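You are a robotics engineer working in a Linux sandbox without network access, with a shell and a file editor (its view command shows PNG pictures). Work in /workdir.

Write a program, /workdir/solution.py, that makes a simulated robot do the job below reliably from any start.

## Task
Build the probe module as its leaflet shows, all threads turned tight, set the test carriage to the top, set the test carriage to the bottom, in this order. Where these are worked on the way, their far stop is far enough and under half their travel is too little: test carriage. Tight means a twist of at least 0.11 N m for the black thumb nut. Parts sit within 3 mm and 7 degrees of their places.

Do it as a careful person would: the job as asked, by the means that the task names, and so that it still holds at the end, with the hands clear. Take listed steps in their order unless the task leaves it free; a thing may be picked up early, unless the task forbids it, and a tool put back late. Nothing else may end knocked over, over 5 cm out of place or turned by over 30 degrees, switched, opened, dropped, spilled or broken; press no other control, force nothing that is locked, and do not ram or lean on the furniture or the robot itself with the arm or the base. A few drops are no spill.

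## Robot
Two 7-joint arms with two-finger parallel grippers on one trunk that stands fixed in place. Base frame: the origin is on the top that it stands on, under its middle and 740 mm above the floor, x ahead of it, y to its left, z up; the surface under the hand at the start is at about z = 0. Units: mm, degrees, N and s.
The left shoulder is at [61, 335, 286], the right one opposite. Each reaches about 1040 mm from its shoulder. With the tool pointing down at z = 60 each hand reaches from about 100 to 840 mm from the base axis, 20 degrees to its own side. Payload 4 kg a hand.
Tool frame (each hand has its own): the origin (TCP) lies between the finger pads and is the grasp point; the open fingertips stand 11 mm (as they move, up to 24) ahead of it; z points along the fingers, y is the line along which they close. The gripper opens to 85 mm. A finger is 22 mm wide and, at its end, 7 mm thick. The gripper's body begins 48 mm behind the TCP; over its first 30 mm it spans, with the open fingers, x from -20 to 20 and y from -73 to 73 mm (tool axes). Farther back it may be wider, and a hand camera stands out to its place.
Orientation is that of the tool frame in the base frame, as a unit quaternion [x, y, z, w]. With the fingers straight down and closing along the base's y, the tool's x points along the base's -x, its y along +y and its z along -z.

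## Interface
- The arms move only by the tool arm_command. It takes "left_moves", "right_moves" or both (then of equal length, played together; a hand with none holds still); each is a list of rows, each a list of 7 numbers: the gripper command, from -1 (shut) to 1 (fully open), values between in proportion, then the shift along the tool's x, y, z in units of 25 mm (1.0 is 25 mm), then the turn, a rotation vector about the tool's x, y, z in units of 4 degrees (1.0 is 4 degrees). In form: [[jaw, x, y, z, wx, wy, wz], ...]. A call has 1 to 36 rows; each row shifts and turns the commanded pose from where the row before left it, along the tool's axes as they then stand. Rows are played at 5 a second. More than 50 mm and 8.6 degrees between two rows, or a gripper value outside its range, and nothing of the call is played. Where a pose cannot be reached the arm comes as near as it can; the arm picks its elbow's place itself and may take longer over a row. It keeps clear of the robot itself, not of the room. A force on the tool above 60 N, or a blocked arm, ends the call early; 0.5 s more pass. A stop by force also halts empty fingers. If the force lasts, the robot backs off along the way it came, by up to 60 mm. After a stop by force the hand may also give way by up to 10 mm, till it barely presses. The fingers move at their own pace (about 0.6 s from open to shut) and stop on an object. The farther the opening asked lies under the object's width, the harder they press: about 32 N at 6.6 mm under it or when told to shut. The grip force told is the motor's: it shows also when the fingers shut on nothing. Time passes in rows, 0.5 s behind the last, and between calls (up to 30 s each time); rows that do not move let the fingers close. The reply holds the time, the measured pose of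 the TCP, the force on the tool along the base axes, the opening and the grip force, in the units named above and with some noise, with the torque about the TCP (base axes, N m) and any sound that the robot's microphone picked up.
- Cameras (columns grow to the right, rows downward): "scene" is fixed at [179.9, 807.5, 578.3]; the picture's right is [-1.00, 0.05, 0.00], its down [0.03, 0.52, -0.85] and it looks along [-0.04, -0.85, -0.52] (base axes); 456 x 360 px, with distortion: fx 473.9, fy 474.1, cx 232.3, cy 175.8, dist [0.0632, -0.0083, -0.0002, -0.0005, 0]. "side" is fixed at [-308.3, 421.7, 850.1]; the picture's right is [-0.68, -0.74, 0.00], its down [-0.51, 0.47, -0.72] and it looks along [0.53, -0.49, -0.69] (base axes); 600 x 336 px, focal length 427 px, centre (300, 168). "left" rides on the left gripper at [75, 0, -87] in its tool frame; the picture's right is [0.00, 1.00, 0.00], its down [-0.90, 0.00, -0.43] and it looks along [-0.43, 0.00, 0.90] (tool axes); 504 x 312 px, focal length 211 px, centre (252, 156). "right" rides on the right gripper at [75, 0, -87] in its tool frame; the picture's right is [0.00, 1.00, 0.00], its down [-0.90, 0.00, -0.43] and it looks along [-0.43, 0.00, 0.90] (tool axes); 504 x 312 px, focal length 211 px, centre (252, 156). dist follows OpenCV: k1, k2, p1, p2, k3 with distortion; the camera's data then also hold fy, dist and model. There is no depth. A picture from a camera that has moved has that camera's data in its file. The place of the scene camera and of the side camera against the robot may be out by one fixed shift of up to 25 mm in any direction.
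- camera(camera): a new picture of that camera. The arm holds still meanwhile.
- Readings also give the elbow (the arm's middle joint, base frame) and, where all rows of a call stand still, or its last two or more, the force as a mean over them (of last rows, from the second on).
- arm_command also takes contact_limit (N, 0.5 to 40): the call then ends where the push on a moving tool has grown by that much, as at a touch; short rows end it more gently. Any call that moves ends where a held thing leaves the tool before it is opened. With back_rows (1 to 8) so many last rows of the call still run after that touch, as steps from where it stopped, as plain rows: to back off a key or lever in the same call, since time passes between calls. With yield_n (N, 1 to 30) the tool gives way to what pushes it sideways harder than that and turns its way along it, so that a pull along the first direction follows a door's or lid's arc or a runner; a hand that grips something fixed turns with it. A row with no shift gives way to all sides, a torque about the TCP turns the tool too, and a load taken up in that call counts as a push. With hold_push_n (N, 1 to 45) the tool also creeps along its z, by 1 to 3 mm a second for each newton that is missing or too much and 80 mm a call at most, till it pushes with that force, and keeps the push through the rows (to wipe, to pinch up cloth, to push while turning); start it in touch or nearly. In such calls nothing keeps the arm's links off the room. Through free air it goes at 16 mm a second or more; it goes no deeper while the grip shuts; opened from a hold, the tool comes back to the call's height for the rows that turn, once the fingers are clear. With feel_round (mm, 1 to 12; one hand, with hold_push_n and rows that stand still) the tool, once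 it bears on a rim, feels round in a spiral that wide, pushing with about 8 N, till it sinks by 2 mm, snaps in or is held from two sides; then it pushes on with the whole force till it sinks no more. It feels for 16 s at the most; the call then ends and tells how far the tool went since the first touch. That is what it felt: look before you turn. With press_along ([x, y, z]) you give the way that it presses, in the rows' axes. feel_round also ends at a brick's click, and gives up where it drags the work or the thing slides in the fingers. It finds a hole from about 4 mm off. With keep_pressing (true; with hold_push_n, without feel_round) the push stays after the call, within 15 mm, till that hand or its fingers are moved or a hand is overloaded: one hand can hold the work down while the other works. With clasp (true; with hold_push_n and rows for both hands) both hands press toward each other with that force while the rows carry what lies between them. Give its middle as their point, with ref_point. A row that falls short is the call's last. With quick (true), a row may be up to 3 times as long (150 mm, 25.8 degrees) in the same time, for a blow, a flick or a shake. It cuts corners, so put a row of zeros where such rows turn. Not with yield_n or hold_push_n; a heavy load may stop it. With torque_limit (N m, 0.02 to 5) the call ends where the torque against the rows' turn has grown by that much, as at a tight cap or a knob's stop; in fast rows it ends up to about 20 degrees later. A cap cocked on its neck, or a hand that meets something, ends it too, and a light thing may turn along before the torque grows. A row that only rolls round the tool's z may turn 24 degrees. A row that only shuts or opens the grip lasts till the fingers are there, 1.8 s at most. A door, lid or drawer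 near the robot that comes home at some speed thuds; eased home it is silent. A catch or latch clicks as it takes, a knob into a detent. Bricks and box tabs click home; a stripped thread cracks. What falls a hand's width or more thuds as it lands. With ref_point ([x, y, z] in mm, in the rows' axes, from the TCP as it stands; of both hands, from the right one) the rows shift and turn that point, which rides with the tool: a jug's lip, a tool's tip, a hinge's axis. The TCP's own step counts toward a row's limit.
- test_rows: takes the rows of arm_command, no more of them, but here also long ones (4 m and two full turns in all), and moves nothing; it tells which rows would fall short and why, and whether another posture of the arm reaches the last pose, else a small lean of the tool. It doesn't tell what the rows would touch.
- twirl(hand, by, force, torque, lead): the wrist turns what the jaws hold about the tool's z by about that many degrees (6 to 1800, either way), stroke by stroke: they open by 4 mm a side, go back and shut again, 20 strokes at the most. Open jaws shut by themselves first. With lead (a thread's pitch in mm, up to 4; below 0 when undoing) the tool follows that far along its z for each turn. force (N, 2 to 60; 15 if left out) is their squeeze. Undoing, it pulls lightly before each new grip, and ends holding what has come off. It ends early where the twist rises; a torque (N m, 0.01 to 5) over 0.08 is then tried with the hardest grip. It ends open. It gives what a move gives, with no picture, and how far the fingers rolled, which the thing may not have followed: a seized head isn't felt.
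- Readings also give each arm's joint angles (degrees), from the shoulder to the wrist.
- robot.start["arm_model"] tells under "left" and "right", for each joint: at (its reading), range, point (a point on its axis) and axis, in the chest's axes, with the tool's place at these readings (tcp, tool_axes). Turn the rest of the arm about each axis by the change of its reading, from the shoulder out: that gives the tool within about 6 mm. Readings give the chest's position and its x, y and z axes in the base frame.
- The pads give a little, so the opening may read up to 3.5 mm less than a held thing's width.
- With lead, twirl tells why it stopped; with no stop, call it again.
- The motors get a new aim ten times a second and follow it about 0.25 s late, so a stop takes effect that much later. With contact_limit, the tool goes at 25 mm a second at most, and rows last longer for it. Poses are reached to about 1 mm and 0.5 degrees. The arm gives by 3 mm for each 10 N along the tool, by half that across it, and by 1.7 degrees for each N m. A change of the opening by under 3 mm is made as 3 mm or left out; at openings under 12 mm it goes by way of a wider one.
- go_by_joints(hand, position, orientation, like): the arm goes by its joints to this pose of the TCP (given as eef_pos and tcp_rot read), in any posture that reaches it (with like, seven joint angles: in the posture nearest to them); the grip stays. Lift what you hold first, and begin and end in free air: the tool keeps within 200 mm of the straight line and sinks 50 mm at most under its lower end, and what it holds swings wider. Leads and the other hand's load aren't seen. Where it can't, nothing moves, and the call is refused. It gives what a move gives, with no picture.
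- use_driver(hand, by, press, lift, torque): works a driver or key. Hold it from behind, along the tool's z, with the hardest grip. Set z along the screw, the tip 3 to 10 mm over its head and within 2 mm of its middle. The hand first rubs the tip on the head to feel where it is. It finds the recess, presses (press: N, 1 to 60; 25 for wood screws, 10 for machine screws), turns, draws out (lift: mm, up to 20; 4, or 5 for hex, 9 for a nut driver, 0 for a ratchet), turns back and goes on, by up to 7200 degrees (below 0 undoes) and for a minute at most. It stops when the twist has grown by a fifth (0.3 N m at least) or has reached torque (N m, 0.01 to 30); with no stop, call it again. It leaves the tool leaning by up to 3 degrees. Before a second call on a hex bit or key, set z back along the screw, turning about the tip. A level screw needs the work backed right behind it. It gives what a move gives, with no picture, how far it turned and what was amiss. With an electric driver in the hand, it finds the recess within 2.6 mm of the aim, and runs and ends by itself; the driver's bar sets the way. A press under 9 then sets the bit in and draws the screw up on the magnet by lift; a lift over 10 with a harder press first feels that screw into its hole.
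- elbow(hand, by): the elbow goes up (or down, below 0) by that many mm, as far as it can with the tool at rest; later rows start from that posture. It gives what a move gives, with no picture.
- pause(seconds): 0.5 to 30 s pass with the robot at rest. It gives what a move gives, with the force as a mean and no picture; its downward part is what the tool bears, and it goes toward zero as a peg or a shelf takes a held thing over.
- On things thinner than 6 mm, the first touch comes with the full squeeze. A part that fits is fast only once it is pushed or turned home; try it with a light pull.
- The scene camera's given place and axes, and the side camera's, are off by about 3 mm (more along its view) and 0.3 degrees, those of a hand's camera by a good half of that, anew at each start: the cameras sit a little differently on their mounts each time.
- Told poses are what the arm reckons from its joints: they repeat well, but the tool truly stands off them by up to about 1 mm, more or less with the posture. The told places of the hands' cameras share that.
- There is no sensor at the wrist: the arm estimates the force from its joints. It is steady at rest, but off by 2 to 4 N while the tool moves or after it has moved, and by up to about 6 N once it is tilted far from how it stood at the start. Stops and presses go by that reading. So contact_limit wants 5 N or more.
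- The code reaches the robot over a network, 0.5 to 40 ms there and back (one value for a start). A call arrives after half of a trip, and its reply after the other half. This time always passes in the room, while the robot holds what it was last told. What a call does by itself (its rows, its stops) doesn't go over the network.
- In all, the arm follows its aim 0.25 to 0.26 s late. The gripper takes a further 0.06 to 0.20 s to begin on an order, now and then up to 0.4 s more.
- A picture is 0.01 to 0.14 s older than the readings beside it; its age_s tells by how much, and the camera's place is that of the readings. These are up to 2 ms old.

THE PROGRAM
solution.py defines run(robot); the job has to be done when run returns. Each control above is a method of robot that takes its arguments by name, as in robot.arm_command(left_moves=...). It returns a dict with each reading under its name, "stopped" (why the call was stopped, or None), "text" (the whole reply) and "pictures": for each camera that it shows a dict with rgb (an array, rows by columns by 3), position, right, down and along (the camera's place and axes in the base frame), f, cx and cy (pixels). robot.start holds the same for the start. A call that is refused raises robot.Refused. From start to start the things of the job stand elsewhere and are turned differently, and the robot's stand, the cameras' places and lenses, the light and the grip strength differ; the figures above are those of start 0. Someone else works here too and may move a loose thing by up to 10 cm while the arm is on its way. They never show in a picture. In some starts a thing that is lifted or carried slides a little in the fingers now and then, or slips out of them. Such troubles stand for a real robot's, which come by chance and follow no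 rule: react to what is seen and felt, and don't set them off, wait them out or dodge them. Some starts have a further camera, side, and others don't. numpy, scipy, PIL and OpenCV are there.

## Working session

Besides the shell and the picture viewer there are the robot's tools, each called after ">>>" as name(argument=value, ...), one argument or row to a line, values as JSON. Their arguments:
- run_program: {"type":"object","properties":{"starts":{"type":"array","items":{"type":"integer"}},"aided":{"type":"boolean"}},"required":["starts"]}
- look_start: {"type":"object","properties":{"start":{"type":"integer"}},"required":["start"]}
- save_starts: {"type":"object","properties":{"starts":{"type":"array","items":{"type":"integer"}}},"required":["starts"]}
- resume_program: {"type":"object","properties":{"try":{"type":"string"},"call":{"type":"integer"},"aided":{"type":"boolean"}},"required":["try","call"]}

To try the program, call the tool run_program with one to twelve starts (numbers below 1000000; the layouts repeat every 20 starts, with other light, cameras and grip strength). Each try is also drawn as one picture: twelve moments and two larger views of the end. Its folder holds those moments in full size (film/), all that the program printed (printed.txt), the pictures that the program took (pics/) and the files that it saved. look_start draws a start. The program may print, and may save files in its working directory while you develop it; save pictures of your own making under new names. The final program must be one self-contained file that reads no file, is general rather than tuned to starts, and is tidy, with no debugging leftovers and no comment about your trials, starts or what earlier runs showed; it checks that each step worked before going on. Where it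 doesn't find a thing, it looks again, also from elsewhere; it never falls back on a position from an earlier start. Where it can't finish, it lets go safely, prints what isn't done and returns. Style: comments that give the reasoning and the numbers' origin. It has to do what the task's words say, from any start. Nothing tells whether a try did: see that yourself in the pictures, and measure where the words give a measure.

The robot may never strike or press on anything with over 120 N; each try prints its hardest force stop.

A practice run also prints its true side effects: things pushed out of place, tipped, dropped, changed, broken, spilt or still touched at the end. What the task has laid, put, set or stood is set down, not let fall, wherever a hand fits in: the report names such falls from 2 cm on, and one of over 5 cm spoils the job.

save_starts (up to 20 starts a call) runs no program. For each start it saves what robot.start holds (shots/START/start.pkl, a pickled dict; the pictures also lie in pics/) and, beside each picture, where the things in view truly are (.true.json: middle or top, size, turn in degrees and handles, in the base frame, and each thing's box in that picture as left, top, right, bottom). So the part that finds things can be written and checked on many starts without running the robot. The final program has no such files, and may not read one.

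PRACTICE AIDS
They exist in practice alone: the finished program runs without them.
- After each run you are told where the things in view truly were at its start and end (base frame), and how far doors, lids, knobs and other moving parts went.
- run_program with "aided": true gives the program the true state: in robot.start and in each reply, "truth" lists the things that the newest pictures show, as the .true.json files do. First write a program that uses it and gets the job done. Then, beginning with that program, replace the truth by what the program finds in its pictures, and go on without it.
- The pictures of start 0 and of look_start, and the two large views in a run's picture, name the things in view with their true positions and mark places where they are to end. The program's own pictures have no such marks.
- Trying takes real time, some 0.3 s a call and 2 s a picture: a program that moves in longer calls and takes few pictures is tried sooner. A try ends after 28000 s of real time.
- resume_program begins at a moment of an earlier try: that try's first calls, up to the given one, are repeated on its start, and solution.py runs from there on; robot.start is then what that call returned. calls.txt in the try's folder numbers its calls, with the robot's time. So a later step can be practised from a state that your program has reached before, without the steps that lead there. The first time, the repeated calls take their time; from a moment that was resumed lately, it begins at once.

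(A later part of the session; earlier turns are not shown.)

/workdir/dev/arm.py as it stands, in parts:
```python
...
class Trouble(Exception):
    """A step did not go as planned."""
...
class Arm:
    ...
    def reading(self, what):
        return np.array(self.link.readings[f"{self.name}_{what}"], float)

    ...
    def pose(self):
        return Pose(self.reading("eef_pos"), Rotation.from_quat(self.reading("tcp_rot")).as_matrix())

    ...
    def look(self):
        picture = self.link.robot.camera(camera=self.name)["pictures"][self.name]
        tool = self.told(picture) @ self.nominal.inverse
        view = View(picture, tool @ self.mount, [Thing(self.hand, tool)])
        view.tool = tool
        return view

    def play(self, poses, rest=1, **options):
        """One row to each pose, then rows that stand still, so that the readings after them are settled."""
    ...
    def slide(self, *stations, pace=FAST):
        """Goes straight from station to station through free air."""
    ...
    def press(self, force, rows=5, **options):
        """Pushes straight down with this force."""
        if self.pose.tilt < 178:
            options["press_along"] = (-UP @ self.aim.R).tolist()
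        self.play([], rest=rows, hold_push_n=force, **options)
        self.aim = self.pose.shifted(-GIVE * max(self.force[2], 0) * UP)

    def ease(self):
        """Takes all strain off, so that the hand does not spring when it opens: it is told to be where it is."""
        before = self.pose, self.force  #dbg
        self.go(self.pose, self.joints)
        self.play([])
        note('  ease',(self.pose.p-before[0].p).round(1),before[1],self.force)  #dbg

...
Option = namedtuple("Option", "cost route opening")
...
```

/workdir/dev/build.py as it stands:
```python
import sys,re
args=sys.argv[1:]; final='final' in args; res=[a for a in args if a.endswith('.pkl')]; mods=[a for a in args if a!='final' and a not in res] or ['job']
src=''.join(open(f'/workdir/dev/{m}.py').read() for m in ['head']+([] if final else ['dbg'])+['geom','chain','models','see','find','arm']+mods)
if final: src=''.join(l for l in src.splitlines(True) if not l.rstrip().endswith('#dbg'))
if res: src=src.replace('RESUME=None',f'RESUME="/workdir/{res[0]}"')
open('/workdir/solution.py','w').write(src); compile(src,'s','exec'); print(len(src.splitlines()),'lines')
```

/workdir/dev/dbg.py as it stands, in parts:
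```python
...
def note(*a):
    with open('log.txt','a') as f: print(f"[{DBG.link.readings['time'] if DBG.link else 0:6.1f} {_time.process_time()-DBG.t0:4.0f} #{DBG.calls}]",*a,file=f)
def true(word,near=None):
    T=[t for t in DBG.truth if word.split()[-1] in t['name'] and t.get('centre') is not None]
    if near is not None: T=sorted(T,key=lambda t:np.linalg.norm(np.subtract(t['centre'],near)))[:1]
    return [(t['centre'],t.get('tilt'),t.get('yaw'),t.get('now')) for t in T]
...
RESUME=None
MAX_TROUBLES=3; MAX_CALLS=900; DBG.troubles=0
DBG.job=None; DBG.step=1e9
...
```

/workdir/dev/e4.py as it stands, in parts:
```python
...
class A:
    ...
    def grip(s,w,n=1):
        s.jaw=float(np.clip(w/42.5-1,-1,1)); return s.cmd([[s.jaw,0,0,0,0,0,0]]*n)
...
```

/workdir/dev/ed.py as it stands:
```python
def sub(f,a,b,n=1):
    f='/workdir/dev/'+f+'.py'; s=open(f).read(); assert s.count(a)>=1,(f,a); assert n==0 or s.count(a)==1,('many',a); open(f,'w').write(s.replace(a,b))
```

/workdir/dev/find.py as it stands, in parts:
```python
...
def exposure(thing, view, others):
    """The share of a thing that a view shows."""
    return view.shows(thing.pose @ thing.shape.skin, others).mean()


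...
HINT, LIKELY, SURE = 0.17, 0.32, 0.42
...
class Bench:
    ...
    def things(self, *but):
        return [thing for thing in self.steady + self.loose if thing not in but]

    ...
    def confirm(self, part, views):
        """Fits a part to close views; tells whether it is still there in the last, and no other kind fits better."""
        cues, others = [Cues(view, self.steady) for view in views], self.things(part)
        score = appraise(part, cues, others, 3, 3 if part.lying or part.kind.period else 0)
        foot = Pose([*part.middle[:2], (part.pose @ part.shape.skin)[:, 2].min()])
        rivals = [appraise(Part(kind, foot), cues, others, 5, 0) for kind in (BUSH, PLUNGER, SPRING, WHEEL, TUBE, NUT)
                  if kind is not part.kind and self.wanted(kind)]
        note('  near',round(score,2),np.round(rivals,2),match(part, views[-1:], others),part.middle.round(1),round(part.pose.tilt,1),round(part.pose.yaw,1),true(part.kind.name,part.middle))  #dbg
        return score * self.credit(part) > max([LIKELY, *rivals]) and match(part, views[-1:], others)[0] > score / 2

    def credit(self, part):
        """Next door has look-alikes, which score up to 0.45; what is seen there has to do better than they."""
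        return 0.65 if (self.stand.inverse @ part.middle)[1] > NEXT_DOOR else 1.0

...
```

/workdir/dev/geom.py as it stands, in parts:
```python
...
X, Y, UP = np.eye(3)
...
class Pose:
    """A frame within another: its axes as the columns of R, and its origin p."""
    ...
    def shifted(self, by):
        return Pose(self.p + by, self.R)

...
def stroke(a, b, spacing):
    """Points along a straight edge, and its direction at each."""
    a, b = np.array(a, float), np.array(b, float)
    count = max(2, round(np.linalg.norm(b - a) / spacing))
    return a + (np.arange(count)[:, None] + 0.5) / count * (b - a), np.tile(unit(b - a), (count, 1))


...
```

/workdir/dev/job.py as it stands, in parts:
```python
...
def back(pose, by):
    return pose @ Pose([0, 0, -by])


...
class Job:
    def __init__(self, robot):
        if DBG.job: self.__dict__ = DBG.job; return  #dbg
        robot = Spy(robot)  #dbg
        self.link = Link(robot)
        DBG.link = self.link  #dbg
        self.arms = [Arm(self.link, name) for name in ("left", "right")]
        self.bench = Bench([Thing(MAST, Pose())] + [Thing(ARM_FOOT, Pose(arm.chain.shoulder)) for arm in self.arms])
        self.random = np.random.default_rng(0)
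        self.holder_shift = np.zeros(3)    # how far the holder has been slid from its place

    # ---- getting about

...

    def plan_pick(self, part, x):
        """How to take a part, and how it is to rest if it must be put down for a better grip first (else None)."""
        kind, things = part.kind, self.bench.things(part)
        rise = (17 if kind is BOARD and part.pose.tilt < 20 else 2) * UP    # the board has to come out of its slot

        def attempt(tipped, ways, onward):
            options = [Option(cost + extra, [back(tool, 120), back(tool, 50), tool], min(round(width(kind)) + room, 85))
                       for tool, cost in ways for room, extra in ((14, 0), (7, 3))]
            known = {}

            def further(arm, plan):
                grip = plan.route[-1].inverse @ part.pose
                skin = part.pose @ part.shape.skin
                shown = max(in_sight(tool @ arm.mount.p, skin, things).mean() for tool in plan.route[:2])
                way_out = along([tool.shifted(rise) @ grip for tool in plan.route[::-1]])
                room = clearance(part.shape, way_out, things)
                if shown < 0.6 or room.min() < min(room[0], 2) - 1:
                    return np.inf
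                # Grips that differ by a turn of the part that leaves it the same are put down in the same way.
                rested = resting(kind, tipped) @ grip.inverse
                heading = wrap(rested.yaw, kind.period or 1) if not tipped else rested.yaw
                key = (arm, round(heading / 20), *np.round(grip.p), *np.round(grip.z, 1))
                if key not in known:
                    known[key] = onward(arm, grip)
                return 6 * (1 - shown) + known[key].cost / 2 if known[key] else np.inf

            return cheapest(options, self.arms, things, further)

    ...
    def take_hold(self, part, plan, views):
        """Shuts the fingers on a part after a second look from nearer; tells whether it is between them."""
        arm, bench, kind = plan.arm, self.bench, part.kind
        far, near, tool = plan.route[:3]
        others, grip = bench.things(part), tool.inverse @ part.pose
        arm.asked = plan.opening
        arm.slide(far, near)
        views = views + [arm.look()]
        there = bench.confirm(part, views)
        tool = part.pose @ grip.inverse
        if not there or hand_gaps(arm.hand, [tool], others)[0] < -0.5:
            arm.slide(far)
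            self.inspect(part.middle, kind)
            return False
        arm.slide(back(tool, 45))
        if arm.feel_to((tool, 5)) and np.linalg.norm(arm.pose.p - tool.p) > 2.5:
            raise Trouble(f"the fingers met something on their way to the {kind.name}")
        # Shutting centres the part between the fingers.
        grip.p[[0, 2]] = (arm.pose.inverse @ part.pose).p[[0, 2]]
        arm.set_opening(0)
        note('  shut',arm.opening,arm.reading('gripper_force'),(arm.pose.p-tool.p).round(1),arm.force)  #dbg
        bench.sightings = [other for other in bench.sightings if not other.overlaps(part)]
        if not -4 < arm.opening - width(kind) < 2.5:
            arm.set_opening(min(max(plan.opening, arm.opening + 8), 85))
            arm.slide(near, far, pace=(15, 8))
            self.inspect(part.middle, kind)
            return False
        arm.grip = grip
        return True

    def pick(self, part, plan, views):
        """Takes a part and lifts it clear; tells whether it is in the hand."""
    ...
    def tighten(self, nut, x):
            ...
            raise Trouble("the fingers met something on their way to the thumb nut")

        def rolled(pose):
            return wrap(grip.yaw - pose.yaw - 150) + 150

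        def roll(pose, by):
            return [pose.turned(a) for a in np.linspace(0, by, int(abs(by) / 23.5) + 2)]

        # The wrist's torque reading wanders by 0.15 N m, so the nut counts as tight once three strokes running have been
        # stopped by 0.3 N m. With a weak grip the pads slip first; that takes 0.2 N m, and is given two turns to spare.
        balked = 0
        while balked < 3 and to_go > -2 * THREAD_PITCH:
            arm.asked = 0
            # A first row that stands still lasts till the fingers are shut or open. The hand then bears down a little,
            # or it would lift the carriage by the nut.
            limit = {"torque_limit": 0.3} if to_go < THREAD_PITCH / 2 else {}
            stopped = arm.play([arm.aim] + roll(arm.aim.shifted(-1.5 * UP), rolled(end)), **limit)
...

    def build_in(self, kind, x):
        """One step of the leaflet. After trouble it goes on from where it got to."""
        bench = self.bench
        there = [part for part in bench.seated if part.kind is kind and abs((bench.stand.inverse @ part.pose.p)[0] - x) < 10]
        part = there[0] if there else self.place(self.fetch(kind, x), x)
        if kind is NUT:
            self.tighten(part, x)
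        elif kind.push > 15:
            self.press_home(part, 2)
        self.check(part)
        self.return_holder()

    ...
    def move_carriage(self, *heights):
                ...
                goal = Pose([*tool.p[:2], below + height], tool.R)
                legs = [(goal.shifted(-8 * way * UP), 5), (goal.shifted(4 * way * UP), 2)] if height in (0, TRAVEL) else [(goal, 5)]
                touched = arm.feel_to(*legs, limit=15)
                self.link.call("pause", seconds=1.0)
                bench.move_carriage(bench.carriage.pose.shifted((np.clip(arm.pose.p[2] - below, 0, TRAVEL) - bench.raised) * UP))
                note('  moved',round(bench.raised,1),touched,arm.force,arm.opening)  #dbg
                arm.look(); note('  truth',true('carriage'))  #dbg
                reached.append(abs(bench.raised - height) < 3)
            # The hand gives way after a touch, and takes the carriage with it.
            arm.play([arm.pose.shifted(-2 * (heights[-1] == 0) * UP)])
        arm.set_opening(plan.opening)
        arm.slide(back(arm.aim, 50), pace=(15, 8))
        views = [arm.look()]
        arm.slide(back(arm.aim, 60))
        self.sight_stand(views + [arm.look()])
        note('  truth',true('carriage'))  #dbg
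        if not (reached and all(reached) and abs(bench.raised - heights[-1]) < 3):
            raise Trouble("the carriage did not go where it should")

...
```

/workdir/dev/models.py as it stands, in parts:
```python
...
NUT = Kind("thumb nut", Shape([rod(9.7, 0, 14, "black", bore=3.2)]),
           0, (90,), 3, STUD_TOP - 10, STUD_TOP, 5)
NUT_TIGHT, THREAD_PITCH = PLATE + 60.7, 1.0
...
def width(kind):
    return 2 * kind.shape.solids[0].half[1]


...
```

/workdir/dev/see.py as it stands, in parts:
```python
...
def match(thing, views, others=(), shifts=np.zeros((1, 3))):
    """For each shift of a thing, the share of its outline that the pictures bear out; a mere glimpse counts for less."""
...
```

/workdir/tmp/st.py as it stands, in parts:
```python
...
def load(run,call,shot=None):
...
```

```bash
cd /workdir && ls runs | tail -50 | tr '\n' ' '; grep -l twirl runs/*/calls.txt; grep -h -i twirl runs/*/log.txt runs/*/printed.txt 2>/dev/null | cut -c1-420 | head -30; cat tmp/lg.sh; sed -n 450,480p dev/job.py
```

```text
002_start0 003_start0 004_start0 005_start0 006_start0 008_start0 009_start0 010_start0 011_start0 012_start0 013_start0 014_start0 015_start0 016_start0 017_start0 018_start0 018_start1 018_start10 018_start11 018_start2 018_start3 018_start4 018_start5 018_start6 018_start7 018_start8 018_start9 019_start12 019_start13 019_start14 019_start15 019_start16 019_start17 019_start18 019_start19 020_start0 021_start0 021_start10 022_start0 022_start10 023_start0 023_start10 024_start0 024_start10 025_start0 025_start12 026_start21 026_start23 027_start23 027_start41 runs/014_start0/calls.txt
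runs/015_start0/calls.txt
runs/016_start0/calls.txt
runs/017_start0/calls.txt
runs/024_start0/calls.txt
runs/024_start10/calls.txt
[ 602.1  124 #332]    > twirl fingers rolled: 120.0 | strokes: 2
[ 610.2  124 #332]   twirl [-0.2  0.4 -0.3] -23 29.7 [-0.1  0.3  0. ]
[ 613.0  124 #335]    > twirl fingers rolled: 120.0 | strokes: 2
[ 621.3  124 #335]   twirl [-0.3  0.4 -0.2] -23 29.7 [ 0.4  1.  -1.3]
[ 624.2  124 #338]    > twirl fingers rolled: 120.0 | strokes: 2
[ 632.2  124 #338]   twirl [-0.3 -0.3 -0.3] -23 29.7 [ 0.4 -1.   0. ]
[ 635.0  124 #341]    > twirl fingers rolled: 120.0 | strokes: 2
[ 643.1  124 #341]   twirl [ 0.   0.  -0.4] -23 29.7 [-1.3  0.8  0.5]
[ 646.0  124 #344]    > twirl fingers rolled: 120.0 | strokes: 2
[ 654.0  124 #344]   twirl [-1.   0.4 -0.4] -23 29.7 [-0.2 -2.1 -0.4]
[ 657.0  124 #347]    > twirl fingers rolled: 120.0 | strokes: 2
[ 665.0  124 #347]   twirl [-0.3  0.8  0.9] -23 29.7 [ 0.  -0.8 -1.4]
[ 668.2  124 #350]    > twirl fingers rolled: 120.0 | strokes: 2
[ 676.4  124 #350]   twirl [-0.7  0.4  1.1] -23 29.7 [-1.3 -0.3 -0.8]
[ 679.3  124 #353]    > twirl fingers rolled: 120.0 | strokes: 2
[ 687.4  124 #353]   twirl [0.1 0.9 2. ] -23 29.7 [-2.1 -1.  -0.7]
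[ 690.4  124 #356]    > twirl fingers rolled: 120.0 | strokes: 2
[ 698.4  124 #356]   twirl [0.  0.3 2.9] -23 29.7 [-0.6 -0.8 -1. ]
[ 701.5  124 #359]    > twirl fingers rolled: 120.0 | strokes: 2
[ 709.5  124 #359]   twirl [0.2 0.1 2.7] -23 29.7 [-0.2 -0.6 -2. ]
[ 713.9  124 #362]    > twirl fingers rolled: 120.0 | strokes: 2
[ 721.9  124 #362]   twirl [-0.4  1.4  2.5] -22 29.7 [-1.   0.8 -0.3]
[ 725.0  124 #365]    > twirl fingers rolled: 120.0 | strokes: 2
[ 733.1  124 #365]   twirl [-0.5  0.4  2.1] -23 29.7 [-0.6 -2.1 -0.1]
[ 736.4  124 #368]    > twirl fingers rolled: 120.0 | strokes: 2
[ 744.2  124 #368]   twirl [-0.3  0.3  2.4] -22 29.7 [-0.5  0.7 -2.4]
[ 747.0  124 #371]    > twirl fingers rolled: 120.0 | strokes: 2
[ 755.2  124 #371]   twirl [-0.2  0.1  2.5] -23 29.7 [ 1.9  0.  -1.1]
[ 758.2  124 #374]    > twirl fingers rolled: 120.0 | strokes: 2
[ 766.3  124 #374]   twirl [-0.2  0.9  2.8] -23 29.7 [-1.8  0.4 -1.3]
#!/bin/bash
# lg.sh run start [from] [to] : compact log
grep -v "     seen" /workdir/runs/$(printf %03d $1)_start$2/log.txt | sed -e 's/stopped in row \([0-9]*\) ([a-z]* hand): the force on the tool changed.*/TOUCH \1/' -e 's/; the commanded pose.*//' -e 's/, None)/)/g' -e 's/array(\(\[[^]]*\]\))/\1/g' -e 's/\.0\([],]\)/\1/g' -e 's/  */ /g' -e 's/\[ /[/g' -e 's/^\[\([0-9]*\)\.[0-9] [0-9]* /\1/' | cut -c1-${W:-200}
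        arm.press(min(kind.push, 15))
        note('  press',(arm.pose.p-home.p).round(1),arm.force)  #dbg
        # It may have slid down in the fingers; 3 mm past the mouth it stays in when let go, and is then checked by eye.
        # The board also goes all the way down beside its slot, 4.9 mm off.
        return excess() < min(mouth - 3, 8) and np.linalg.norm((arm.pose.p - home.p)[:2]) < (2.5 if kind is BOARD else 6)

    def place(self, arm, x):
        """Brings the load to its seat and gives it; if it will not go in, it is set aside."""
        bench, kind = self.bench, arm.part.kind
        for _ in range(3):
            plan = self.plan_place(arm, kind, arm.grip, x, bench.things())
            if not plan:
                break
            note('PLACE',kind.name,'yaw',round(plan.route[2].yaw),'cost',round(plan.cost,1),plan.posture.round())  #dbg
            self.begin(plan)
            views = [self.see_load(arm)]
            arm.slide(plan.route[1])
            views.append(self.see_load(arm))
            before = bench.carriage.pose
            self.sight_stand(views)
            _, above, home = [bench.carriage.pose @ before.inverse @ pose for pose in plan.route]
            arm.slide(above)
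            if not self.insert(arm, home):
                arm.ease()
                arm.slide(Pose([*arm.pose.p[:2], above.p[2]], above.R), pace=(10, 8))
                continue
            part = self.let_go(arm, plan.opening)
            part.pose = bench.carriage.pose @ Pose([x, 0, kind.seat], (bench.carriage.pose.inverse @ home @ arm.grip).R)
            bench.seated.append(part)
            arm.slide(Pose([*arm.pose.p[:2], above.p[2]], arm.aim.R), pace=(15, 8))
            return part
```

```bash
cd /workdir && grep -h -i "> twirl" runs/*/log.txt | sed 's/.*> //' | sort | uniq -c | sort -rn | head -20; grep -h twirl runs/01[4-7]*/calls.txt | head; for r in 14 15 16 17; do grep -i -h "twirl\|rolled" runs/0${r}_start0/printed.txt | cut -c1-300 | head -12; done; W=200 tmp/lg.sh 27 23 | grep -A45 TIGHTEN | tail -60
```

```text
     35 twirl fingers rolled: 120.0 | strokes: 2
     12 twirl fingers rolled: 180.0 | strokes: 2
      9 twirl fingers rolled: 0.0 | strokes: 0 | stopped: the jaws are shut, and hold nothing
      1 twirl fingers rolled: 37.0 | strokes: 2 | stopped: the twist at the wrist rose to the torque asked for
      1 twirl fingers rolled: 22.0 | strokes: 2 | stopped: the twist at the wrist rose to the torque asked for
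      1 twirl fingers rolled: 2.0 | strokes: 2 | stopped: the twist at the wrist rose to the torque asked for
      1 twirl fingers rolled: 1.0 | strokes: 2 | stopped: the twist at the wrist rose to the torque asked for
      1 twirl fingers rolled: 0.0 | strokes: 0 | stopped: the grip shut on nothing
265 341.3 s twirl
267 343.6 s twirl
269 345.7 s twirl
268 351.4 s twirl
270 373.6 s twirl
272 430.1 s twirl
274 486.9 s twirl
276 512.2 s twirl
268 351.4 s twirl
270 373.6 s twirl
[ 341.3] twirl 60 [-48.8  -0.6 159.2] -120.2 -109.1 29.7 [-0.3 -0.5 -0.7] fingers rolled: 60.0 | strokes: 1
[ 343.6] twirl 200 [-49.1  -0.6 160. ] -120.2 -109.2 0.0 [-2.2 -3.  -0.7] fingers rolled: 0.0 | strokes: 0 | stopped: the jaws are shut, and hold nothing
[ 345.7] twirl 720 [-49.1  -0.6 160. ] -120.2 -109.2 0.0 [-2.2 -3.2 -0.7] fingers rolled: 0.0 | strokes: 0 | stopped: the jaws are shut, and hold nothing
['stopped', 'text', 'time', 'left_eef_pos', 'left_tcp_rot', 'left_wrist_force', 'left_mean force', 'left_moment', 'left_gripper_width', 'left_gripper_force', 'left_joint angles', 'left_elbow', 'right_eef_pos', 'right_tcp_rot', 'right_wrist_force', 'right_mean force', 'right_moment', 'right_gripper_w
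[ 351.4] twirl 200 [-49.4  -0.6 146.6] 99.5 14.1 29.7 [-0.9 -2.7  0.7] fingers rolled: 200.0 | strokes: 2
[ 373.6] twirl 360 [-49.   -1.  146.3] -80.3 152.2 29.1 [ 0.1 -1.8  0.1] fingers rolled: 360.0 | strokes: 3
[ 430.1] twirl 720 [-49.2   0.3 143.6] -80.8 152.2 29.1 [-0.7 -1.8  0.4] fingers rolled: 720.0 | strokes: 5
[ 486.9] twirl 720 [-49.2   0.  142.4] -80.5 151.9 29.1 [-1.6 -1.7 -2.2] fingers rolled: 720.0 | strokes: 5
[ 512.2] twirl 720 [-49.3  -0.1 141.4] -19.8 104.3 29.1 [ 0.  -0.7  0.4] fingers rolled: 172.0 | strokes: 3 | stopped: the twist at the wrist rose to the torque asked for
[ 505.9] 0.03 [-49.5  -0.5 142. ] 71.9 29.7 [([246.0, 55.0, 124.0], -133.0)] fingers rolled: 38.0 | strokes: 2 | stopped: the twist at the wrist rose to the torque asked for
[ 522.4] 0.05 [-49.3   0.1 141.6] 19.9 29.7 [([246.0, 55.0, 124.0], 107.0)] fingers rolled: 114.0 | strokes: 3 | stopped: the twist at the wrist rose to the torque asked for
[ 535.7] 0.08 [-49.5   0.3 141.1] 73.4 29.7 [([246.0, 55.0, 123.0], 99.0)] fingers rolled: 2.0 | strokes: 2 | stopped: the twist at the wrist rose to the torque asked for
[ 547.9] 0.11 [-49.3   0.4 140.4] 71.0 29.1 [([246.0, 55.0, 123.0], 88.0)] fingers rolled: 2.0 | strokes: 2 | stopped: the twist at the wrist rose to the torque asked for
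[ 562.8] 0.16 [-49.3   0.3 140.3] 51.3 29.1 [([246.0, 55.0, 123.0], 63.0)] fingers rolled: 30.0 | strokes: 2 | stopped: the twist at the wrist rose to the torque asked for
[ 576.2] 0.2 [-49.4   0.1 140.3] 68.4 29.1 [([246.0, 55.0, 123.0], 53.0)] fingers rolled: 12.0 | strokes: 2 | stopped: the twist at the wrist rose to the torque asked for
[ 589.1] 0.25 [-49.8  -0.7 140.3] 65.8 30.3 [([246.0, 55.0, 123.0], 53.0)] fingers rolled: 2.0 | strokes: 2 | stopped: the twist at the wrist rose to the torque asked for
[ 601.8] 0.3 [-49.9  -0.6 140.4] 62.4 30.3 [([246.0, 55.0, 123.0], 52.0)] fingers rolled: 2.0 | strokes: 2 | stopped: the twist at the wrist rose to the torque asked for
[ 613.0] 0.4 [-49.5   0.  140.4] -70.0 29.7 [([246.0, 55.0, 123.0], 51.0)] fingers rolled: 150.0 | strokes: 2
[ 627.8] 0.6 [-49.   -0.7 140.4] -69.8 29.7 [([246.0, 55.0, 123.0], 51.0)] fingers rolled: 150.0 | strokes: 2
686#413] stroke 1.31 [-0.3 0.2 0.5] 120 19.6 [1.2 -1. 2.5] [-0.02 0.35 0.1 ]
692#415] stroke 0.97 [-0.4 -0. 0.6] 120 19.6 [1.8 1.1 4. ] [-0.09 0.29 0.04]
697#417] stroke 0.64 [-0.3 -0.3 0.3] 120 19.2 [1.2 0. 3.5] [-0.09 0.36 0.05]
702#419] stroke 0.31 [0. -0.2 0.2] 120 19.2 [0.5 0.2 4.5] [0.05 0.26 0.14]
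709#421] stroke -0.03 [-0.1 0.2 0.5] 120 20.0 [1.6 -0.1 3.2] [-0.04 0.42 0.18]
711#423] > arm_command stopped in row 4 (right hand): the torque grew by the amount asked
713#423] stroke -0.05 [0.4 -0. 0.4] 3 19.6 [2.4 1.7 1.5] [-0.27 0.19 -0.26]
718#425] stroke -0.39 [-0.1 0.3 0.3] 120 20.0 [1. -0.7 3.1] [-0.05 0.13 0.2 ]
720#427] > arm_command stopped in row 3 (right hand): the torque grew by the amount asked
722#427] stroke -0.42 [0.1 -0.1 -0.3] 8 20.0 [1.7 0.1 1.4] [0. 0.12 -0.08]
723#429] > arm_command stopped in row 4 (right hand): the torque grew by the amount asked
725#429] stroke -0.47 [0.4 -0.1 -0.2] 21 19.6 [0.8 -0.2 1.2] [-0.06 0.31 0.03]
729#431] stroke -0.81 [-0.4 -0.2 -0.5] 120 20.0 [0.4 -2.1 3. ] [0.11 0.33 0.08]
731#433] > arm_command stopped in row 4 (right hand): the torque grew by the amount asked
733#433] stroke -0.87 [1.5 -0.6 -0.5] 23 19.6 [0.8 0.1 1.2] [0.08 0.1 0.05]
734#435] > arm_command stopped in row 3 (right hand): the torque grew by the amount asked
736#435] stroke -0.9 [0.1 -0.1 0.7] 1 20.0 [1.4 -0.3 1.3] [-0.1 0.25 0.11]
741#437] stroke -1.23 [-0.1 0.8 -0.3] 119 20.0 [-0.3 0.4 2.5] [-0.02 -0.02 0.36]
743#439] > arm_command stopped in row 4 (right hand): the torque grew by the amount asked
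745#439] stroke -1.29 [-0.9 -0.1 -0.5] 23 19.6 [2.4 1.1 0.6] [-0.02 0.27 0.09]
747#441] > arm_command stopped in row 6 (right hand): the torque grew by the amount asked
749#441] stroke -1.44 [-0.6 0.2 -0.9] 54 19.6 [0.9 0.5 0.5] [-0.09 0.12 0.17]
751#443] > arm_command stopped in row 3 (right hand): the torque grew by the amount asked
752#443] stroke -1.47 [0.5 -0.2 -0.5] 10 20.0 [1.3 -0.7 1.5] [0.17 0.16 0.28]
755#445] back off [[395., 5., 169.], [370., 5., 169.]]
761#450] CHECK thumb nut [-0.7 0. -0.5] 0.75 0.75 else [0. 0. 16.5] 0.21 [0.5 -0.6 -0.1] right -30 [393.9 5.6 123.6] [([394, 5, 123], 0, 159.0)]
761#450] STEP 2
761#450] PLAN thumb nut [280.5 -36.7 7. ] 0 0 0.66 right yaw -135 lean 15 open 33 cost 13.3 tipped None [104. 13. 57. 136. -26. 23. 19.] [([281, -37, 7], 0, -116.0)]
771#454] PLAN thumb nut [280. -36.5 7. ] 0 0 0.91 right yaw -135 lean 15 open 33 cost 10.8 tipped None [104. 13. 57. 136. -26. 23. 18.] [([281, -37, 7], 0, -116.0)]
--
982#570] TIGHTEN right -105 75 13.8 [46. 29. -0. 95. 0. 56. 29.]
991#576] stand [0.6 -0.6 0.1] [344.2 5.4 1.1] 0.51 0.63
997#578] stroke 5.79 [0.5 0.5 -0.1] 180 20.0 [2.1 1. 2.7] [-0.02 0.28 0.15]
1003#580] stroke 5.3 [0.5 0.5 0.3] 180 20.0 [0.8 -0.6 2. ] [0.08 0.07 0.01]
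1010#582] stroke 4.8 [0.7 0.9 0.4] 180 20.0 [2.4 1.8 3.4] [0.15 0.02 0.14]
1017#584] stroke 4.3 [0.6 1. 0.1] 180 20.0 [2. 2.6 2.2] [0.08 0.19 0. ]
1024#586] stroke 3.8 [0.3 0.8 0.2] 180 19.6 [1. -1.3 3.2] [-0.06 0.09 0.17]
1031#588] stroke 3.3 [0.4 0.6 0. ] 180 19.6 [1.1 0.3 4.9] [-0.09 0.08 0.08]
1038#590] stroke 2.8 [0.4 0.5 -0.3] 180 19.6 [2. -0.9 2.2] [-0.02 0.28 0.01]
1044#592] stroke 2.3 [0.5 0.9 0.1] 180 19.2 [2.5 2.4 1.7] [-0.15 -0.1 0.22]
1051#594] stroke 1.8 [0.3 0.7 0.2] 180 19.2 [2.8 2. 1.4] [-0.12 0.09 0.08]
1058#596] stroke 1.3 [0.6 0.9 0.6] 180 19.2 [2.5 2.4 1.9] [0. -0.06 0.05]
1065#598] stroke 0.8 [0.2 0.2 -0.2] 180 19.2 [1.6 -0.5 2.7] [-0.1 0.11 0.12]
1072#600] stroke 0.3 [0.4 0.4 -0.2] 180 19.2 [-0.6 -1.2 1.8] [-0.01 -0.11 0.1 ]
1075#602] > arm_command stopped in row 8 (right hand): the torque grew by the amount asked
1079#602] stroke -0.01 [1.4 0. -0.6] 110 19.6 [2.8 0.9 1.9] [-0.24 0.15 0.18]
1081#604] > arm_command stopped in row 5 (right hand): the torque grew by the amount asked
1084#604] stroke -0.15 [-1. -0.4 -1.2] 52 19.6 [0.4 -0.3 2. ] [-0.33 0.08 0.01]
1090#606] stroke -0.65 [0.4 0.7 -0.3] 180 20.0 [-2.2 -1.7 2.5] [-0.17 -0.07 0.09]
1095#608] > arm_command stopped in row 4 (right hand): the torque grew by the amount asked
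1097#608] stroke -0.71 [0.9 0.2 -1.2] 21 19.6 [0.1 0.7 2.8] [-0.09 0.12 0.08]
1098#610] > arm_command stopped in row 4 (right hand): the torque grew by the amount asked
1100#610] stroke -0.77 [0.5 0. -0.9] 22 19.6 [1.2 -1.1 1.2] [-0.17 0.11 0.19]
1105#612] stroke -1.27 [0.4 0.6 0.3] 180 20.0 [1.3 -1. 4.5] [-0.21 0.17 0.25]
1109#614] > arm_command stopped in row 5 (right hand): the torque grew by the amount asked
1111#614] stroke -1.42 [0.3 0.4 -1.2] 55 19.6 [0.7 0. 1.5] [0.04 0.17 -0.1 ]
1113#616] > arm_command stopped in row 7 (right hand): the torque grew by the amount asked
1116#616] stroke -1.66 [0.8 0.2 -1. ] 84 19.6 [0.9 1.5 1.4] [-0.21 0.15 -0.14]
1118#618] > arm_command stopped in row 5 (right hand): the torque grew by the amount asked
1121#618] stroke -1.81 [-0.6 -0.2 -1.3] 54 19.6 [1.5 0.5 1.3] [-0.06 0.16 0.01]
```

```bash
cd /workdir && for d in runs/02[2-7]_*; do echo $d $(grep -h "  shut" $d/log.txt | awk '{print $(NF>0?0:0)}' | sed 's/.*shut //' | awk '{printf "%s ",$2}' | cut -c1-60) $(grep -c stroke $d/log.txt); done; grep -il "crack" runs/*/log.txt runs/*/printed.txt; python - <<'E'
import pickle
for k in (0,1,2,3):
    s=pickle.load(open(f'/workdir/shots/{k}/start.pkl','rb')); print(s['text'][-600:])
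    break
E
cat runs/027_start41/printed.txt | tail -30
```

```text
runs/022_start0 31.7 31.9 32.1 [ 0
runs/022_start10 38.5 39.2 39.3 38.8 0
runs/023_start0 31.5 32.1 31.6 31.7 31.4 0
runs/023_start10 38.5 38.4 38.8 39.3 39.0 38.8 [-0.8 0
runs/024_start0 31.8 32.1 31.5 31.6 31.4 31.6 31.2 32.2 32.0 31.5 27
runs/024_start10 38.7 38.6 38.9 38.7 38.5 39.1 38.3 38.7 37.9 38.8 38.6 [0.2 36
runs/025_start0 31.7 31.3 31.4 31.7 31.9 31.5 32.0 31.8 32.4 32.0 31.9 [-1.1 30
runs/025_start12 24.8 34.1 33.9 33.9 33.5 33.7 33.9 34.0 33.3 33.5 33.6 33.7 37
runs/026_start21 21.8 27.1 [0.8 [ [-1. [-0.2 0
runs/026_start23 22.9 22.9 23.1 23.0 23.0 0
runs/027_start23 22.9 22.9 22.8 22.7 23.1 23.3 22.7 22.6 22.8 23.1 23.1 22.4 51
runs/027_start41 24.0 23.5 23.8 24.1 24.0 23.8 24.0 24.3 24.3 23.9 23.3 23.8 32
ft_wrist_force: [0.0, 0.0, 0.0]
left_moment: [0.0, 0.0, 0.0]
left_gripper_width: 85.2
left_gripper_force: 0.0
left_joint angles: [15.6, 9.1, -24.2, 87.9, 3.8, 83.9, 140.1]
left_elbow: [123.0, 319.0, 701.8]
right_eef_pos: [416.0, -196.6, 388.5]
right_tcp_rot: [0.001, 1.0, 0.001, 0.0]
right_wrist_force: [0.0, 0.0, 0.0]
right_moment: [0.0, 0.0, 0.0]
right_gripper_width: 85.2
right_gripper_force: 0.1
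right_joint angles: [-11.0, 12.3, -40.1, 80.6, 7.8, 89.9, 151.3]
right_elbow: [143.1, -353.0, 698.0]
chest position: [-0.0, -0.0, 285.9]
chest axes: [[1.0, 0.0, 0.0], [0.0, 1.0, 0.0], [0.0, 0.0, 1.0]]
```

```bash
cd /workdir/dev && cat > /tmp/e.py <<'E'
from ed import sub
sub('find','''        return score * self.credit(part) > max([LIKELY, *rivals]) and match(part, views[-1:], others)[0] > score / 2
''','''        still_there = match(part, views[-1:], others)[0] >= score * exposure(part, views[-1], others) / 2
        return still_there and score * self.credit(part) > max([LIKELY, *rivals])
''')
sub('job','''        self.holder_shift = np.zeros(3)    # how far the holder has been slid from its place
''','''        self.holder_shift = np.zeros(3)    # how far the holder has been slid from its place
        self.misses = []    # the tool poses of grasps that came to nothing
''')
sub('job','''            options = [Option(cost + extra, [back(tool, 120), back(tool, 50), tool], min(round(width(kind)) + room, 85))
                       for tool, cost in ways for room, extra in ((14, 0), (7, 3))]
''','''            options = [Option(cost + extra + 10 * self.missed(tool), [back(tool, 120), back(tool, 50), tool],
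                              min(round(width(kind)) + room, 85))
                       for tool, cost in ways for room, extra in ((14, 0), (7, 3))]
''')
sub('job','''    def plan_pick(self, part, x):
''','''    def missed(self, tool):
        """How often a grasp much like this one has failed."""
        return sum(np.linalg.norm(tool.p - miss.p) < 12 and np.trace(tool.R.T @ miss.R) > 2.87 for miss in self.misses)

    def plan_pick(self, part, x):
''')
sub('job','''        others, grip = bench.things(part), tool.inverse @ part.pose
        arm.asked = plan.opening
''','''        others, grip = bench.things(part), tool.inverse @ part.pose
        self.misses.append(tool)
        arm.asked = plan.opening
''')
sub('job','''        arm.grip = grip
        return True
''','''        arm.grip = grip
        self.misses.clear()
        return True
''')
old=open('/workdir/dev/job.py').read()
a=old.index("        # The wrist's torque reading wanders"); b=old.index("    def build_in")
new='''        def stroke(by, **limit):
            """Shuts, turns, opens and turns back; tells whether the turn was stopped, and how far it went."""
            arm.asked = 0
            # A first row that stands still lasts till the fingers are shut or open. The hand then bears down a little,
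            # or it would lift the carriage by the nut.
            stopped = arm.play([arm.aim] + roll(arm.aim.shifted(-1.5 * UP), by), **limit)
            if arm.opening < width(NUT) - 5:
                raise Trouble("the thumb nut is not between the fingers")
            advance = max(rolled(arm.pose), 10) / 360 * THREAD_PITCH
            nut.pose = nut.pose.shifted(-np.clip(to_go, 0, advance) * UP)
            note('  stroke',round(to_go-advance,2),(arm.pose.p-nut.pose.p-rise).round(1),round(rolled(arm.pose)),arm.opening,arm.force,arm.reading('moment'))  #dbg
            arm.asked = plan.opening
            arm.play(roll(arm.aim, -rolled(arm.aim)) + [Pose(nut.pose.p + rise, grip.R)], rest=0)
            if to_go < .5 and TRACE_NUT: arm.look(); note('    nut',true('nut',nut.middle))  #dbg
            return bool(stopped), advance

        # The wrist's torque reading wanders by 0.15 N m, so the nut is taken to be down once three strokes have been
        # stopped by a rise of 0.3 N m, or else once it has been given two turns more than it should need.
        stops = 0
        while stops < 3 and to_go > -2 * THREAD_PITCH:
            stopped, advance = stroke(rolled(end), **({"torque_limit": 0.3} if to_go < THREAD_PITCH / 2 else {}))
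            stops, to_go = stops + stopped, to_go - advance
        # The last stroke goes on till the pads slip on the nut: that takes 0.14 N m with a grip of 22 N, 0.25 with 39 N.
        stroke(90)
        arm.slide(above, pace=(15, 8))

'''
open('/workdir/dev/job.py','w').write(old[:a]+new+old[b:])
sub('job','''            # The hand gives way after a touch, and takes the carriage with it.
            arm.play([arm.pose.shifted(-2 * (heights[-1] == 0) * UP)])
''','''            # The hand gives way after a touch, and takes the carriage with it.
            if heights[-1] == 0:
                arm.press(4)
            arm.ease()
''')
sub('dbg','MAX_TROUBLES=3;','TRACE_NUT=True; MAX_TROUBLES=3;')
E
PYTHONPATH=. python /tmp/e.py && cd .. && python dev/build.py && cat dev/geom.py && W=220 tmp/lg.sh 27 41 | tail -30
```

```text
2062 lines
# ----------------------------------------------------------------------------- geometry

X, Y, UP = np.eye(3)
FINGERS_DOWN = np.diag([-1.0, 1.0, -1.0])


def unit(v):
    v = np.asarray(v, float)
    return v / np.maximum(np.linalg.norm(v, axis=-1, keepdims=True), 1e-9)


def turn(axis, degrees):
    """Rotation matrices about unit axes; both may be arrays."""
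    return Rotation.from_rotvec(np.asarray(axis, float) * np.radians(degrees)[..., None]).as_matrix()


def pointing(yaw, pitch=0.0, roll=0.0):
    """The tool's axes. At yaw 0 the fingers close along y and the camera looks toward +x; pitch tips them that way."""
    return turn(UP, yaw) @ turn(Y, -pitch) @ turn(X, roll) @ FINGERS_DOWN


def wrap(degrees, period=360.0):
    return (degrees + period / 2) % period - period / 2


def angle(a, b):
    return float(np.degrees(np.arccos(np.clip(unit(a) @ unit(b), -1, 1))))


def lattice(*ticks):
    return np.stack(np.meshgrid(*ticks, indexing="ij"), -1).reshape(-1, len(ticks)).astype(float)


class Pose:
    """A frame within another: its axes as the columns of R, and its origin p."""

    def __init__(self, p=(0.0, 0.0, 0.0), R=np.eye(3)):
        self.p, self.R = np.array(p, float), np.array(R, float)

    def __matmul__(self, other):
        if isinstance(other, Pose):
            return Pose(self.R @ other.p + self.p, self.R @ other.R)
        return np.asarray(other, float) @ self.R.T + self.p

    @property
    def inverse(self):
        return Pose(-self.p @ self.R, self.R.T)

    @property
    def z(self):
        return self.R[:, 2]

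    @property
    def yaw(self):
        """The heading of the y axis, which stays level when a hand is pitched or a part is laid on its side."""
        return float(np.degrees(np.arctan2(-self.R[0, 1], self.R[1, 1])))

    @property
    def tilt(self):
        return angle(self.z, UP)

    def shifted(self, by):
        return Pose(self.p + by, self.R)

    def turned(self, degrees):
        """Turned about its own z."""
        return Pose(self.p, self.R @ turn(UP, degrees))

    def way_to(self, other, shift, degrees):
        """The poses on the straight way to another, in even steps of at most this shift and turn."""
        twist = Rotation.from_matrix(self.R.T @ other.R).as_rotvec(degrees=True)
        count = int(max(np.linalg.norm(other.p - self.p) / shift, np.linalg.norm(twist) / degrees)) + 1
        return [Pose(self.p + t * (other.p - self.p), self.R @ turn(twist, t)) for t in np.arange(1, count + 1) / count]


Solid = namedtuple("Solid", "centre half round bore paint axes")


def box(x0, x1, y0, y1, z0, z1, paint=None, well=None, axes=np.eye(3)):
    """A block; `well` is half the size (x, y) of an opening in its top."""
    low, high = np.array([x0, y0, z0], float), np.array([x1, y1, z1], float)
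    return Solid(axes @ (low + high) / 2, np.abs(high - low) / 2, False, well, paint, axes)


def rod(radius, z0, z1, paint=None, at=(0.0, 0.0), bore=None, axes=np.eye(3)):
    """A cylinder along the z of `axes`; `bore` is the radius of a hole through it."""
    centre = axes @ np.array([at[0], at[1], (z0 + z1) / 2])
    return Solid(centre, np.array([radius, radius, abs(z1 - z0) / 2]), True, bore, paint, axes)


def stroke(a, b, spacing):
    """Points along a straight edge, and its direction at each."""
    a, b = np.array(a, float), np.array(b, float)
    count = max(2, round(np.linalg.norm(b - a) / spacing))
    return a + (np.arange(count)[:, None] + 0.5) / count * (b - a), np.tile(unit(b - a), (count, 1))


def ring(radius, z, spacing):
    """Points along a circle about the z axis, and its direction at each."""
    a = np.linspace(0, 2 * np.pi, max(10, round(2 * np.pi * radius / spacing)), endpoint=False)
    c, s = np.cos(a), np.sin(a)
    return np.stack([radius * c, radius * s, z + 0 * a], 1), np.stack([-s, c, 0 * a], 1)


def joined(pieces):
    return tuple(np.vstack(column) for column in zip(*pieces))


class Shape:
    """A rigid thing made of blocks and cylinders, in a frame of its own; `marks` are further edges to be seen on it."""

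    def __init__(self, solids, spacing=1.5, marks=()):
        self.solids, self.spacing = solids, spacing
        self.centre = np.array([s.centre for s in solids])
        self.half = np.array([s.half for s in solids])
        self.axes = np.array([s.axes for s in solids])
        self.round = np.array([s.round for s in solids])
        self.creases = joined(self.edges(spacing) + list(marks))
        self.skin = joined(self.edges(max(spacing, 5)))[0]
        self.middle = (self.skin.min(0) + self.skin.max(0)) / 2
        self.extent = np.ptp(self.skin, axis=0) / 2 + 1
        self.radius = np.linalg.norm(self.skin - self.middle, axis=1).max()

    @cached_property
    def kernels(self):
        """A few points within each painted solid."""
        points = []
        for s in self.solids:
            if s.paint:
                counts = np.clip(np.round(np.sqrt(s.half / 2)), 1, 6)
                points.append(s.centre + lattice(*[(2 * np.arange(n) + 1) / n - 1 for n in counts]) * s.half @ s.axes.T)
        return np.vstack(points)

    def paints(self, eye):
        """Those of these points at which an eye sees a paint, each with that paint."""
        first = [self.solids[i].paint for i in self.hit(eye, self.kernels).argmin(1)]
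        return [(point, paint) for point, paint in zip(self.kernels, first) if paint]

    def edges(self, spacing):
        found = []
        for s in self.solids:
            x, y, z = s.half
            if s.round:
                pieces = [ring(r, h, spacing) for r in (x, s.bore) if r for h in {-z, z}]
            else:
                loops = [(x, y, -z), (x, y, z)] + ([(*s.bore, z)] if s.bore else [])
                around = [(1, 1), (-1, 1), (-1, -1), (1, -1)]
                pieces = [stroke((i * x, j * y, -z), (i * x, j * y, z), spacing) for i, j in around]
                pieces += [stroke((i * a, j * b, h), (k * a, m * b, h), spacing)
                           for a, b, h in loops for (i, j), (k, m) in zip(around, around[1:] + around[:1])]
            found += [(p @ s.axes.T + s.centre, way @ s.axes.T) for p, way in pieces]
        return found

    def outline(self, eye):
        """The creases, and the lines along which the cylinders turn away from an eye."""
        pieces = [self.creases]
        for s in self.solids:
            if s.round and s.half[2] > 1:
                e = (eye - s.centre) @ s.axes
                grazing = np.arccos(min(1.0, s.half[0] / max(np.hypot(e[0], e[1]), 1e-6)))
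                for a in np.arctan2(e[1], e[0]) + np.array([grazing, -grazing]):
                    x, y = s.half[0] * np.cos(a), s.half[0] * np.sin(a)
                    p, way = stroke((x, y, -s.half[2]), (x, y, s.half[2]), self.spacing)
                    pieces.append((p @ s.axes.T + s.centre, way @ s.axes.T))
        return joined(pieces)

    def hit(self, eye, points, grow=-0.1):
        """How far (0 at the eye, 1 at the point) each sight line runs till it meets each solid; inf for a miss."""
        o = np.einsum("mi,mij->mj", eye - self.centre, self.axes)
        d = np.einsum("ni,mij->nmj", points - eye, self.axes, optimize=True) + 1e-9
        half = np.maximum(self.half + grow, 1e-3)
        a, b = (-half - o) / d, (half - o) / d
        enter, leave = np.minimum(a, b), np.maximum(a, b)
        if self.round.any():
            r = self.round
            dd = (d[:, r, :2] ** 2).sum(-1)
            od = (d[:, r, :2] * o[r, :2]).sum(-1)
            square = od ** 2 - dd * ((o[r, :2] ** 2).sum(-1) - half[r, 0] ** 2)
            root = np.sqrt(np.maximum(square, 0))
            enter[:, r, :2] = np.where(square > 0, (-od - root) / dd, np.inf)[..., None]
            leave[:, r, :2] = ((-od + root) / dd)[..., None]
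        enter, leave = enter.max(-1), leave.min(-1)
        return np.where((enter < leave) & (enter > 0), enter, np.inf)

    def distance(self, points, enough=1e6):
        """From each point to the nearest solid, below zero inside one; no more than `enough` is told."""
        flat = points.reshape(-1, 3).T
        near = (np.abs(flat - self.middle[:, None]) < self.extent[:, None] + enough).all(0)
        local = self.axes.transpose(2, 0, 1).reshape(-1, 3) @ flat[:, near]
        x, y, z = np.abs(local.reshape(3, len(self.solids), -1) - np.einsum("mi,mij->jm", self.centre, self.axes)[..., None])
        x[self.round], y[self.round] = np.sqrt(x[self.round] ** 2 + y[self.round] ** 2), -1e6
        x, y, z = (v - half[:, None] for v, half in zip((x, y, z), self.half.T))
        outside = np.sqrt(np.maximum(x, 0) ** 2 + np.maximum(y, 0) ** 2 + np.maximum(z, 0) ** 2)
        gap = np.full(len(near), float(enough))
        gap[near] = (outside + np.minimum(np.maximum(np.maximum(x, y), z), 0)).min(0, initial=enough)
        return gap.reshape(points.shape[:-1])


class Thing:
    """A shape and where it is believed to be; the pose is None while that is unknown."""

    def __init__(self, shape, pose=None):
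        self.shape, self.pose = shape, pose

    @property
    def middle(self):
        return self.pose @ self.shape.middle

    def distance(self, points):
        return self.shape.distance(self.pose.inverse @ points)


def clearance(shape, poses, things, enough=16.0):
    """The gap between a shape at each of some poses and the nearest thing; no more than `enough` is told."""
    if len(poses) > 40:
        return np.concatenate([clearance(shape, poses[i:i + 40], things, enough) for i in range(0, len(poses), 40)])
    p, R = np.array([pose.p for pose in poses]), np.array([pose.R for pose in poses])
    gap = np.full(len(p), enough)
    for thing in things:
        # In the shape's frame, the thing's middle tells whether it can be near at all.
        middles = ((thing.middle - p)[:, None] @ R)[:, 0]
        near = shape.distance(middles) < thing.shape.radius + enough
        if near.any():
            # Two solids come nearest on an edge of one or the other, so each one's edges are tried against the other.
            shift, spin = ((p[near] - thing.pose.p) @ thing.pose.R)[:, None], thing.pose.R.T @ R[near]
            mine = thing.shape.distance(shape.skin @ spin.transpose(0, 2, 1) + shift, enough).min(1)
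            theirs = shape.distance((thing.shape.skin - shift) @ spin, enough).min(1)
            gap[near] = np.minimum(gap[near], np.minimum(mine, theirs))
    return gap
892#476] stroke 4.79 [-0.8 -0.3 0.2] 180 19.5 [-1.4 1.5 3.7] [-0.1 0. -0.18]
899#478] stroke 4.29 [-0.7 -0.6 0.4] 180 19.5 [-3.6 0.4 5.3] [-0.17 -0.26 -0.09]
906#480] stroke 3.8 [-0.9 -0.1 0.3] 180 19.2 [-3.1 0.7 2.9] [-0.15 -0.22 -0.13]
913#482] stroke 3.3 [-0.8 -0.4 0.6] 180 19.2 [-4. 1.4 4.3] [-0.03 -0.41 -0.03]
920#484] stroke 2.8 [-1.1 -0.2 0.3] 180 19.2 [-2.2 1. 3.2] [-0.22 -0.01 -0.01]
927#486] stroke 2.3 [-0.7 -0.3 -0.2] 180 19.2 [-2.7 -1.2 2.9] [-0.11 -0.06 -0.07]
935#488] stroke 1.8 [-1.3 0.1 0. ] 180 19.2 [-3.7 1.4 1.2] [0.01 -0.05 -0.15]
942#490] stroke 1.3 [-0.6 -0.5 -0.3] 180 19.2 [-3.3 -1.5 2.4] [0.13 -0.06 -0.06]
949#492] stroke 0.8 [-0.4 -0.5 0.1] 180 19.2 [-2. -1.1 1.4] [-0.14 -0.42 -0.04]
956#494] stroke 0.3 [-1.1 -0.2 -0.2] 180 19.2 [-4.6 0.2 1.5] [-0.03 -0.29 0.01]
959#496] > arm_command stopped in row 8 (left hand): the torque grew by the amount asked
963#496] stroke -0.0 [0.1 -0.1 -1.5] 109 19.5 [-0.1 -1.5 0.4] [-0.13 0.03 -0.23]
966#498] > arm_command stopped in row 4 (left hand): the torque grew by the amount asked
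967#498] stroke -0.03 [-0.6 -0.7 -0.8] 10 19.2 [-2.4 0.6 -1.6] [0. -0.3 -0.15]
969#500] > arm_command stopped in row 5 (left hand): the torque grew by the amount asked
970#500] stroke -0.1 [-0.9 -0.1 -0.9] 25 19.5 [-0.2 1.5 1. ] [-0.05 -0.01 -0.15]
978#506] CHECK thumb nut [0. 0. 0.5] 0.81 0.8 else [0.7 0. 3. ] 0.23 [0.2 0.6 0. ] left 150 [296.7 55.5 121.4] [([296, 55, 123], 0, -119.0)]
978#506] STEP 1
978#506] CARRIAGE (150, 0) left 90 10 [84. -67.7 66.2] 32 4.2 [48. 40. 0. 75. 7. 73. 39.]
985#511] stand [-0.2 0.6 0.4] [345.5 55.9 -0.9] 0.03 0.57
989#514] shut 16.0 [-0.6 0.3 -0.1] [-0.9 1.4 0.5]
999#517] moved 149.1 False [-0.5 -3. -12.4] 15.7
999#518] truth [([415, 53, 213], None, None, 150.0)]
1009#521] moved -0.0 False [-3.8 -2.5 1.9] 15.7
1009#522] truth [([415, 53, 63], None, None, 0.2)]
1013#525] resync [-0.2 2.7 -0.7]
1015#529] stand [0.1 0.3 -0.2] [345.6 56.2 -0.2] 0.15 0.58
1015#529] truth [([415, 53, 64], None, None, 0.9)]
1015#529] back off [[430., -30., 172.], [404., -30., 172.]]
1024#532] END 0
```

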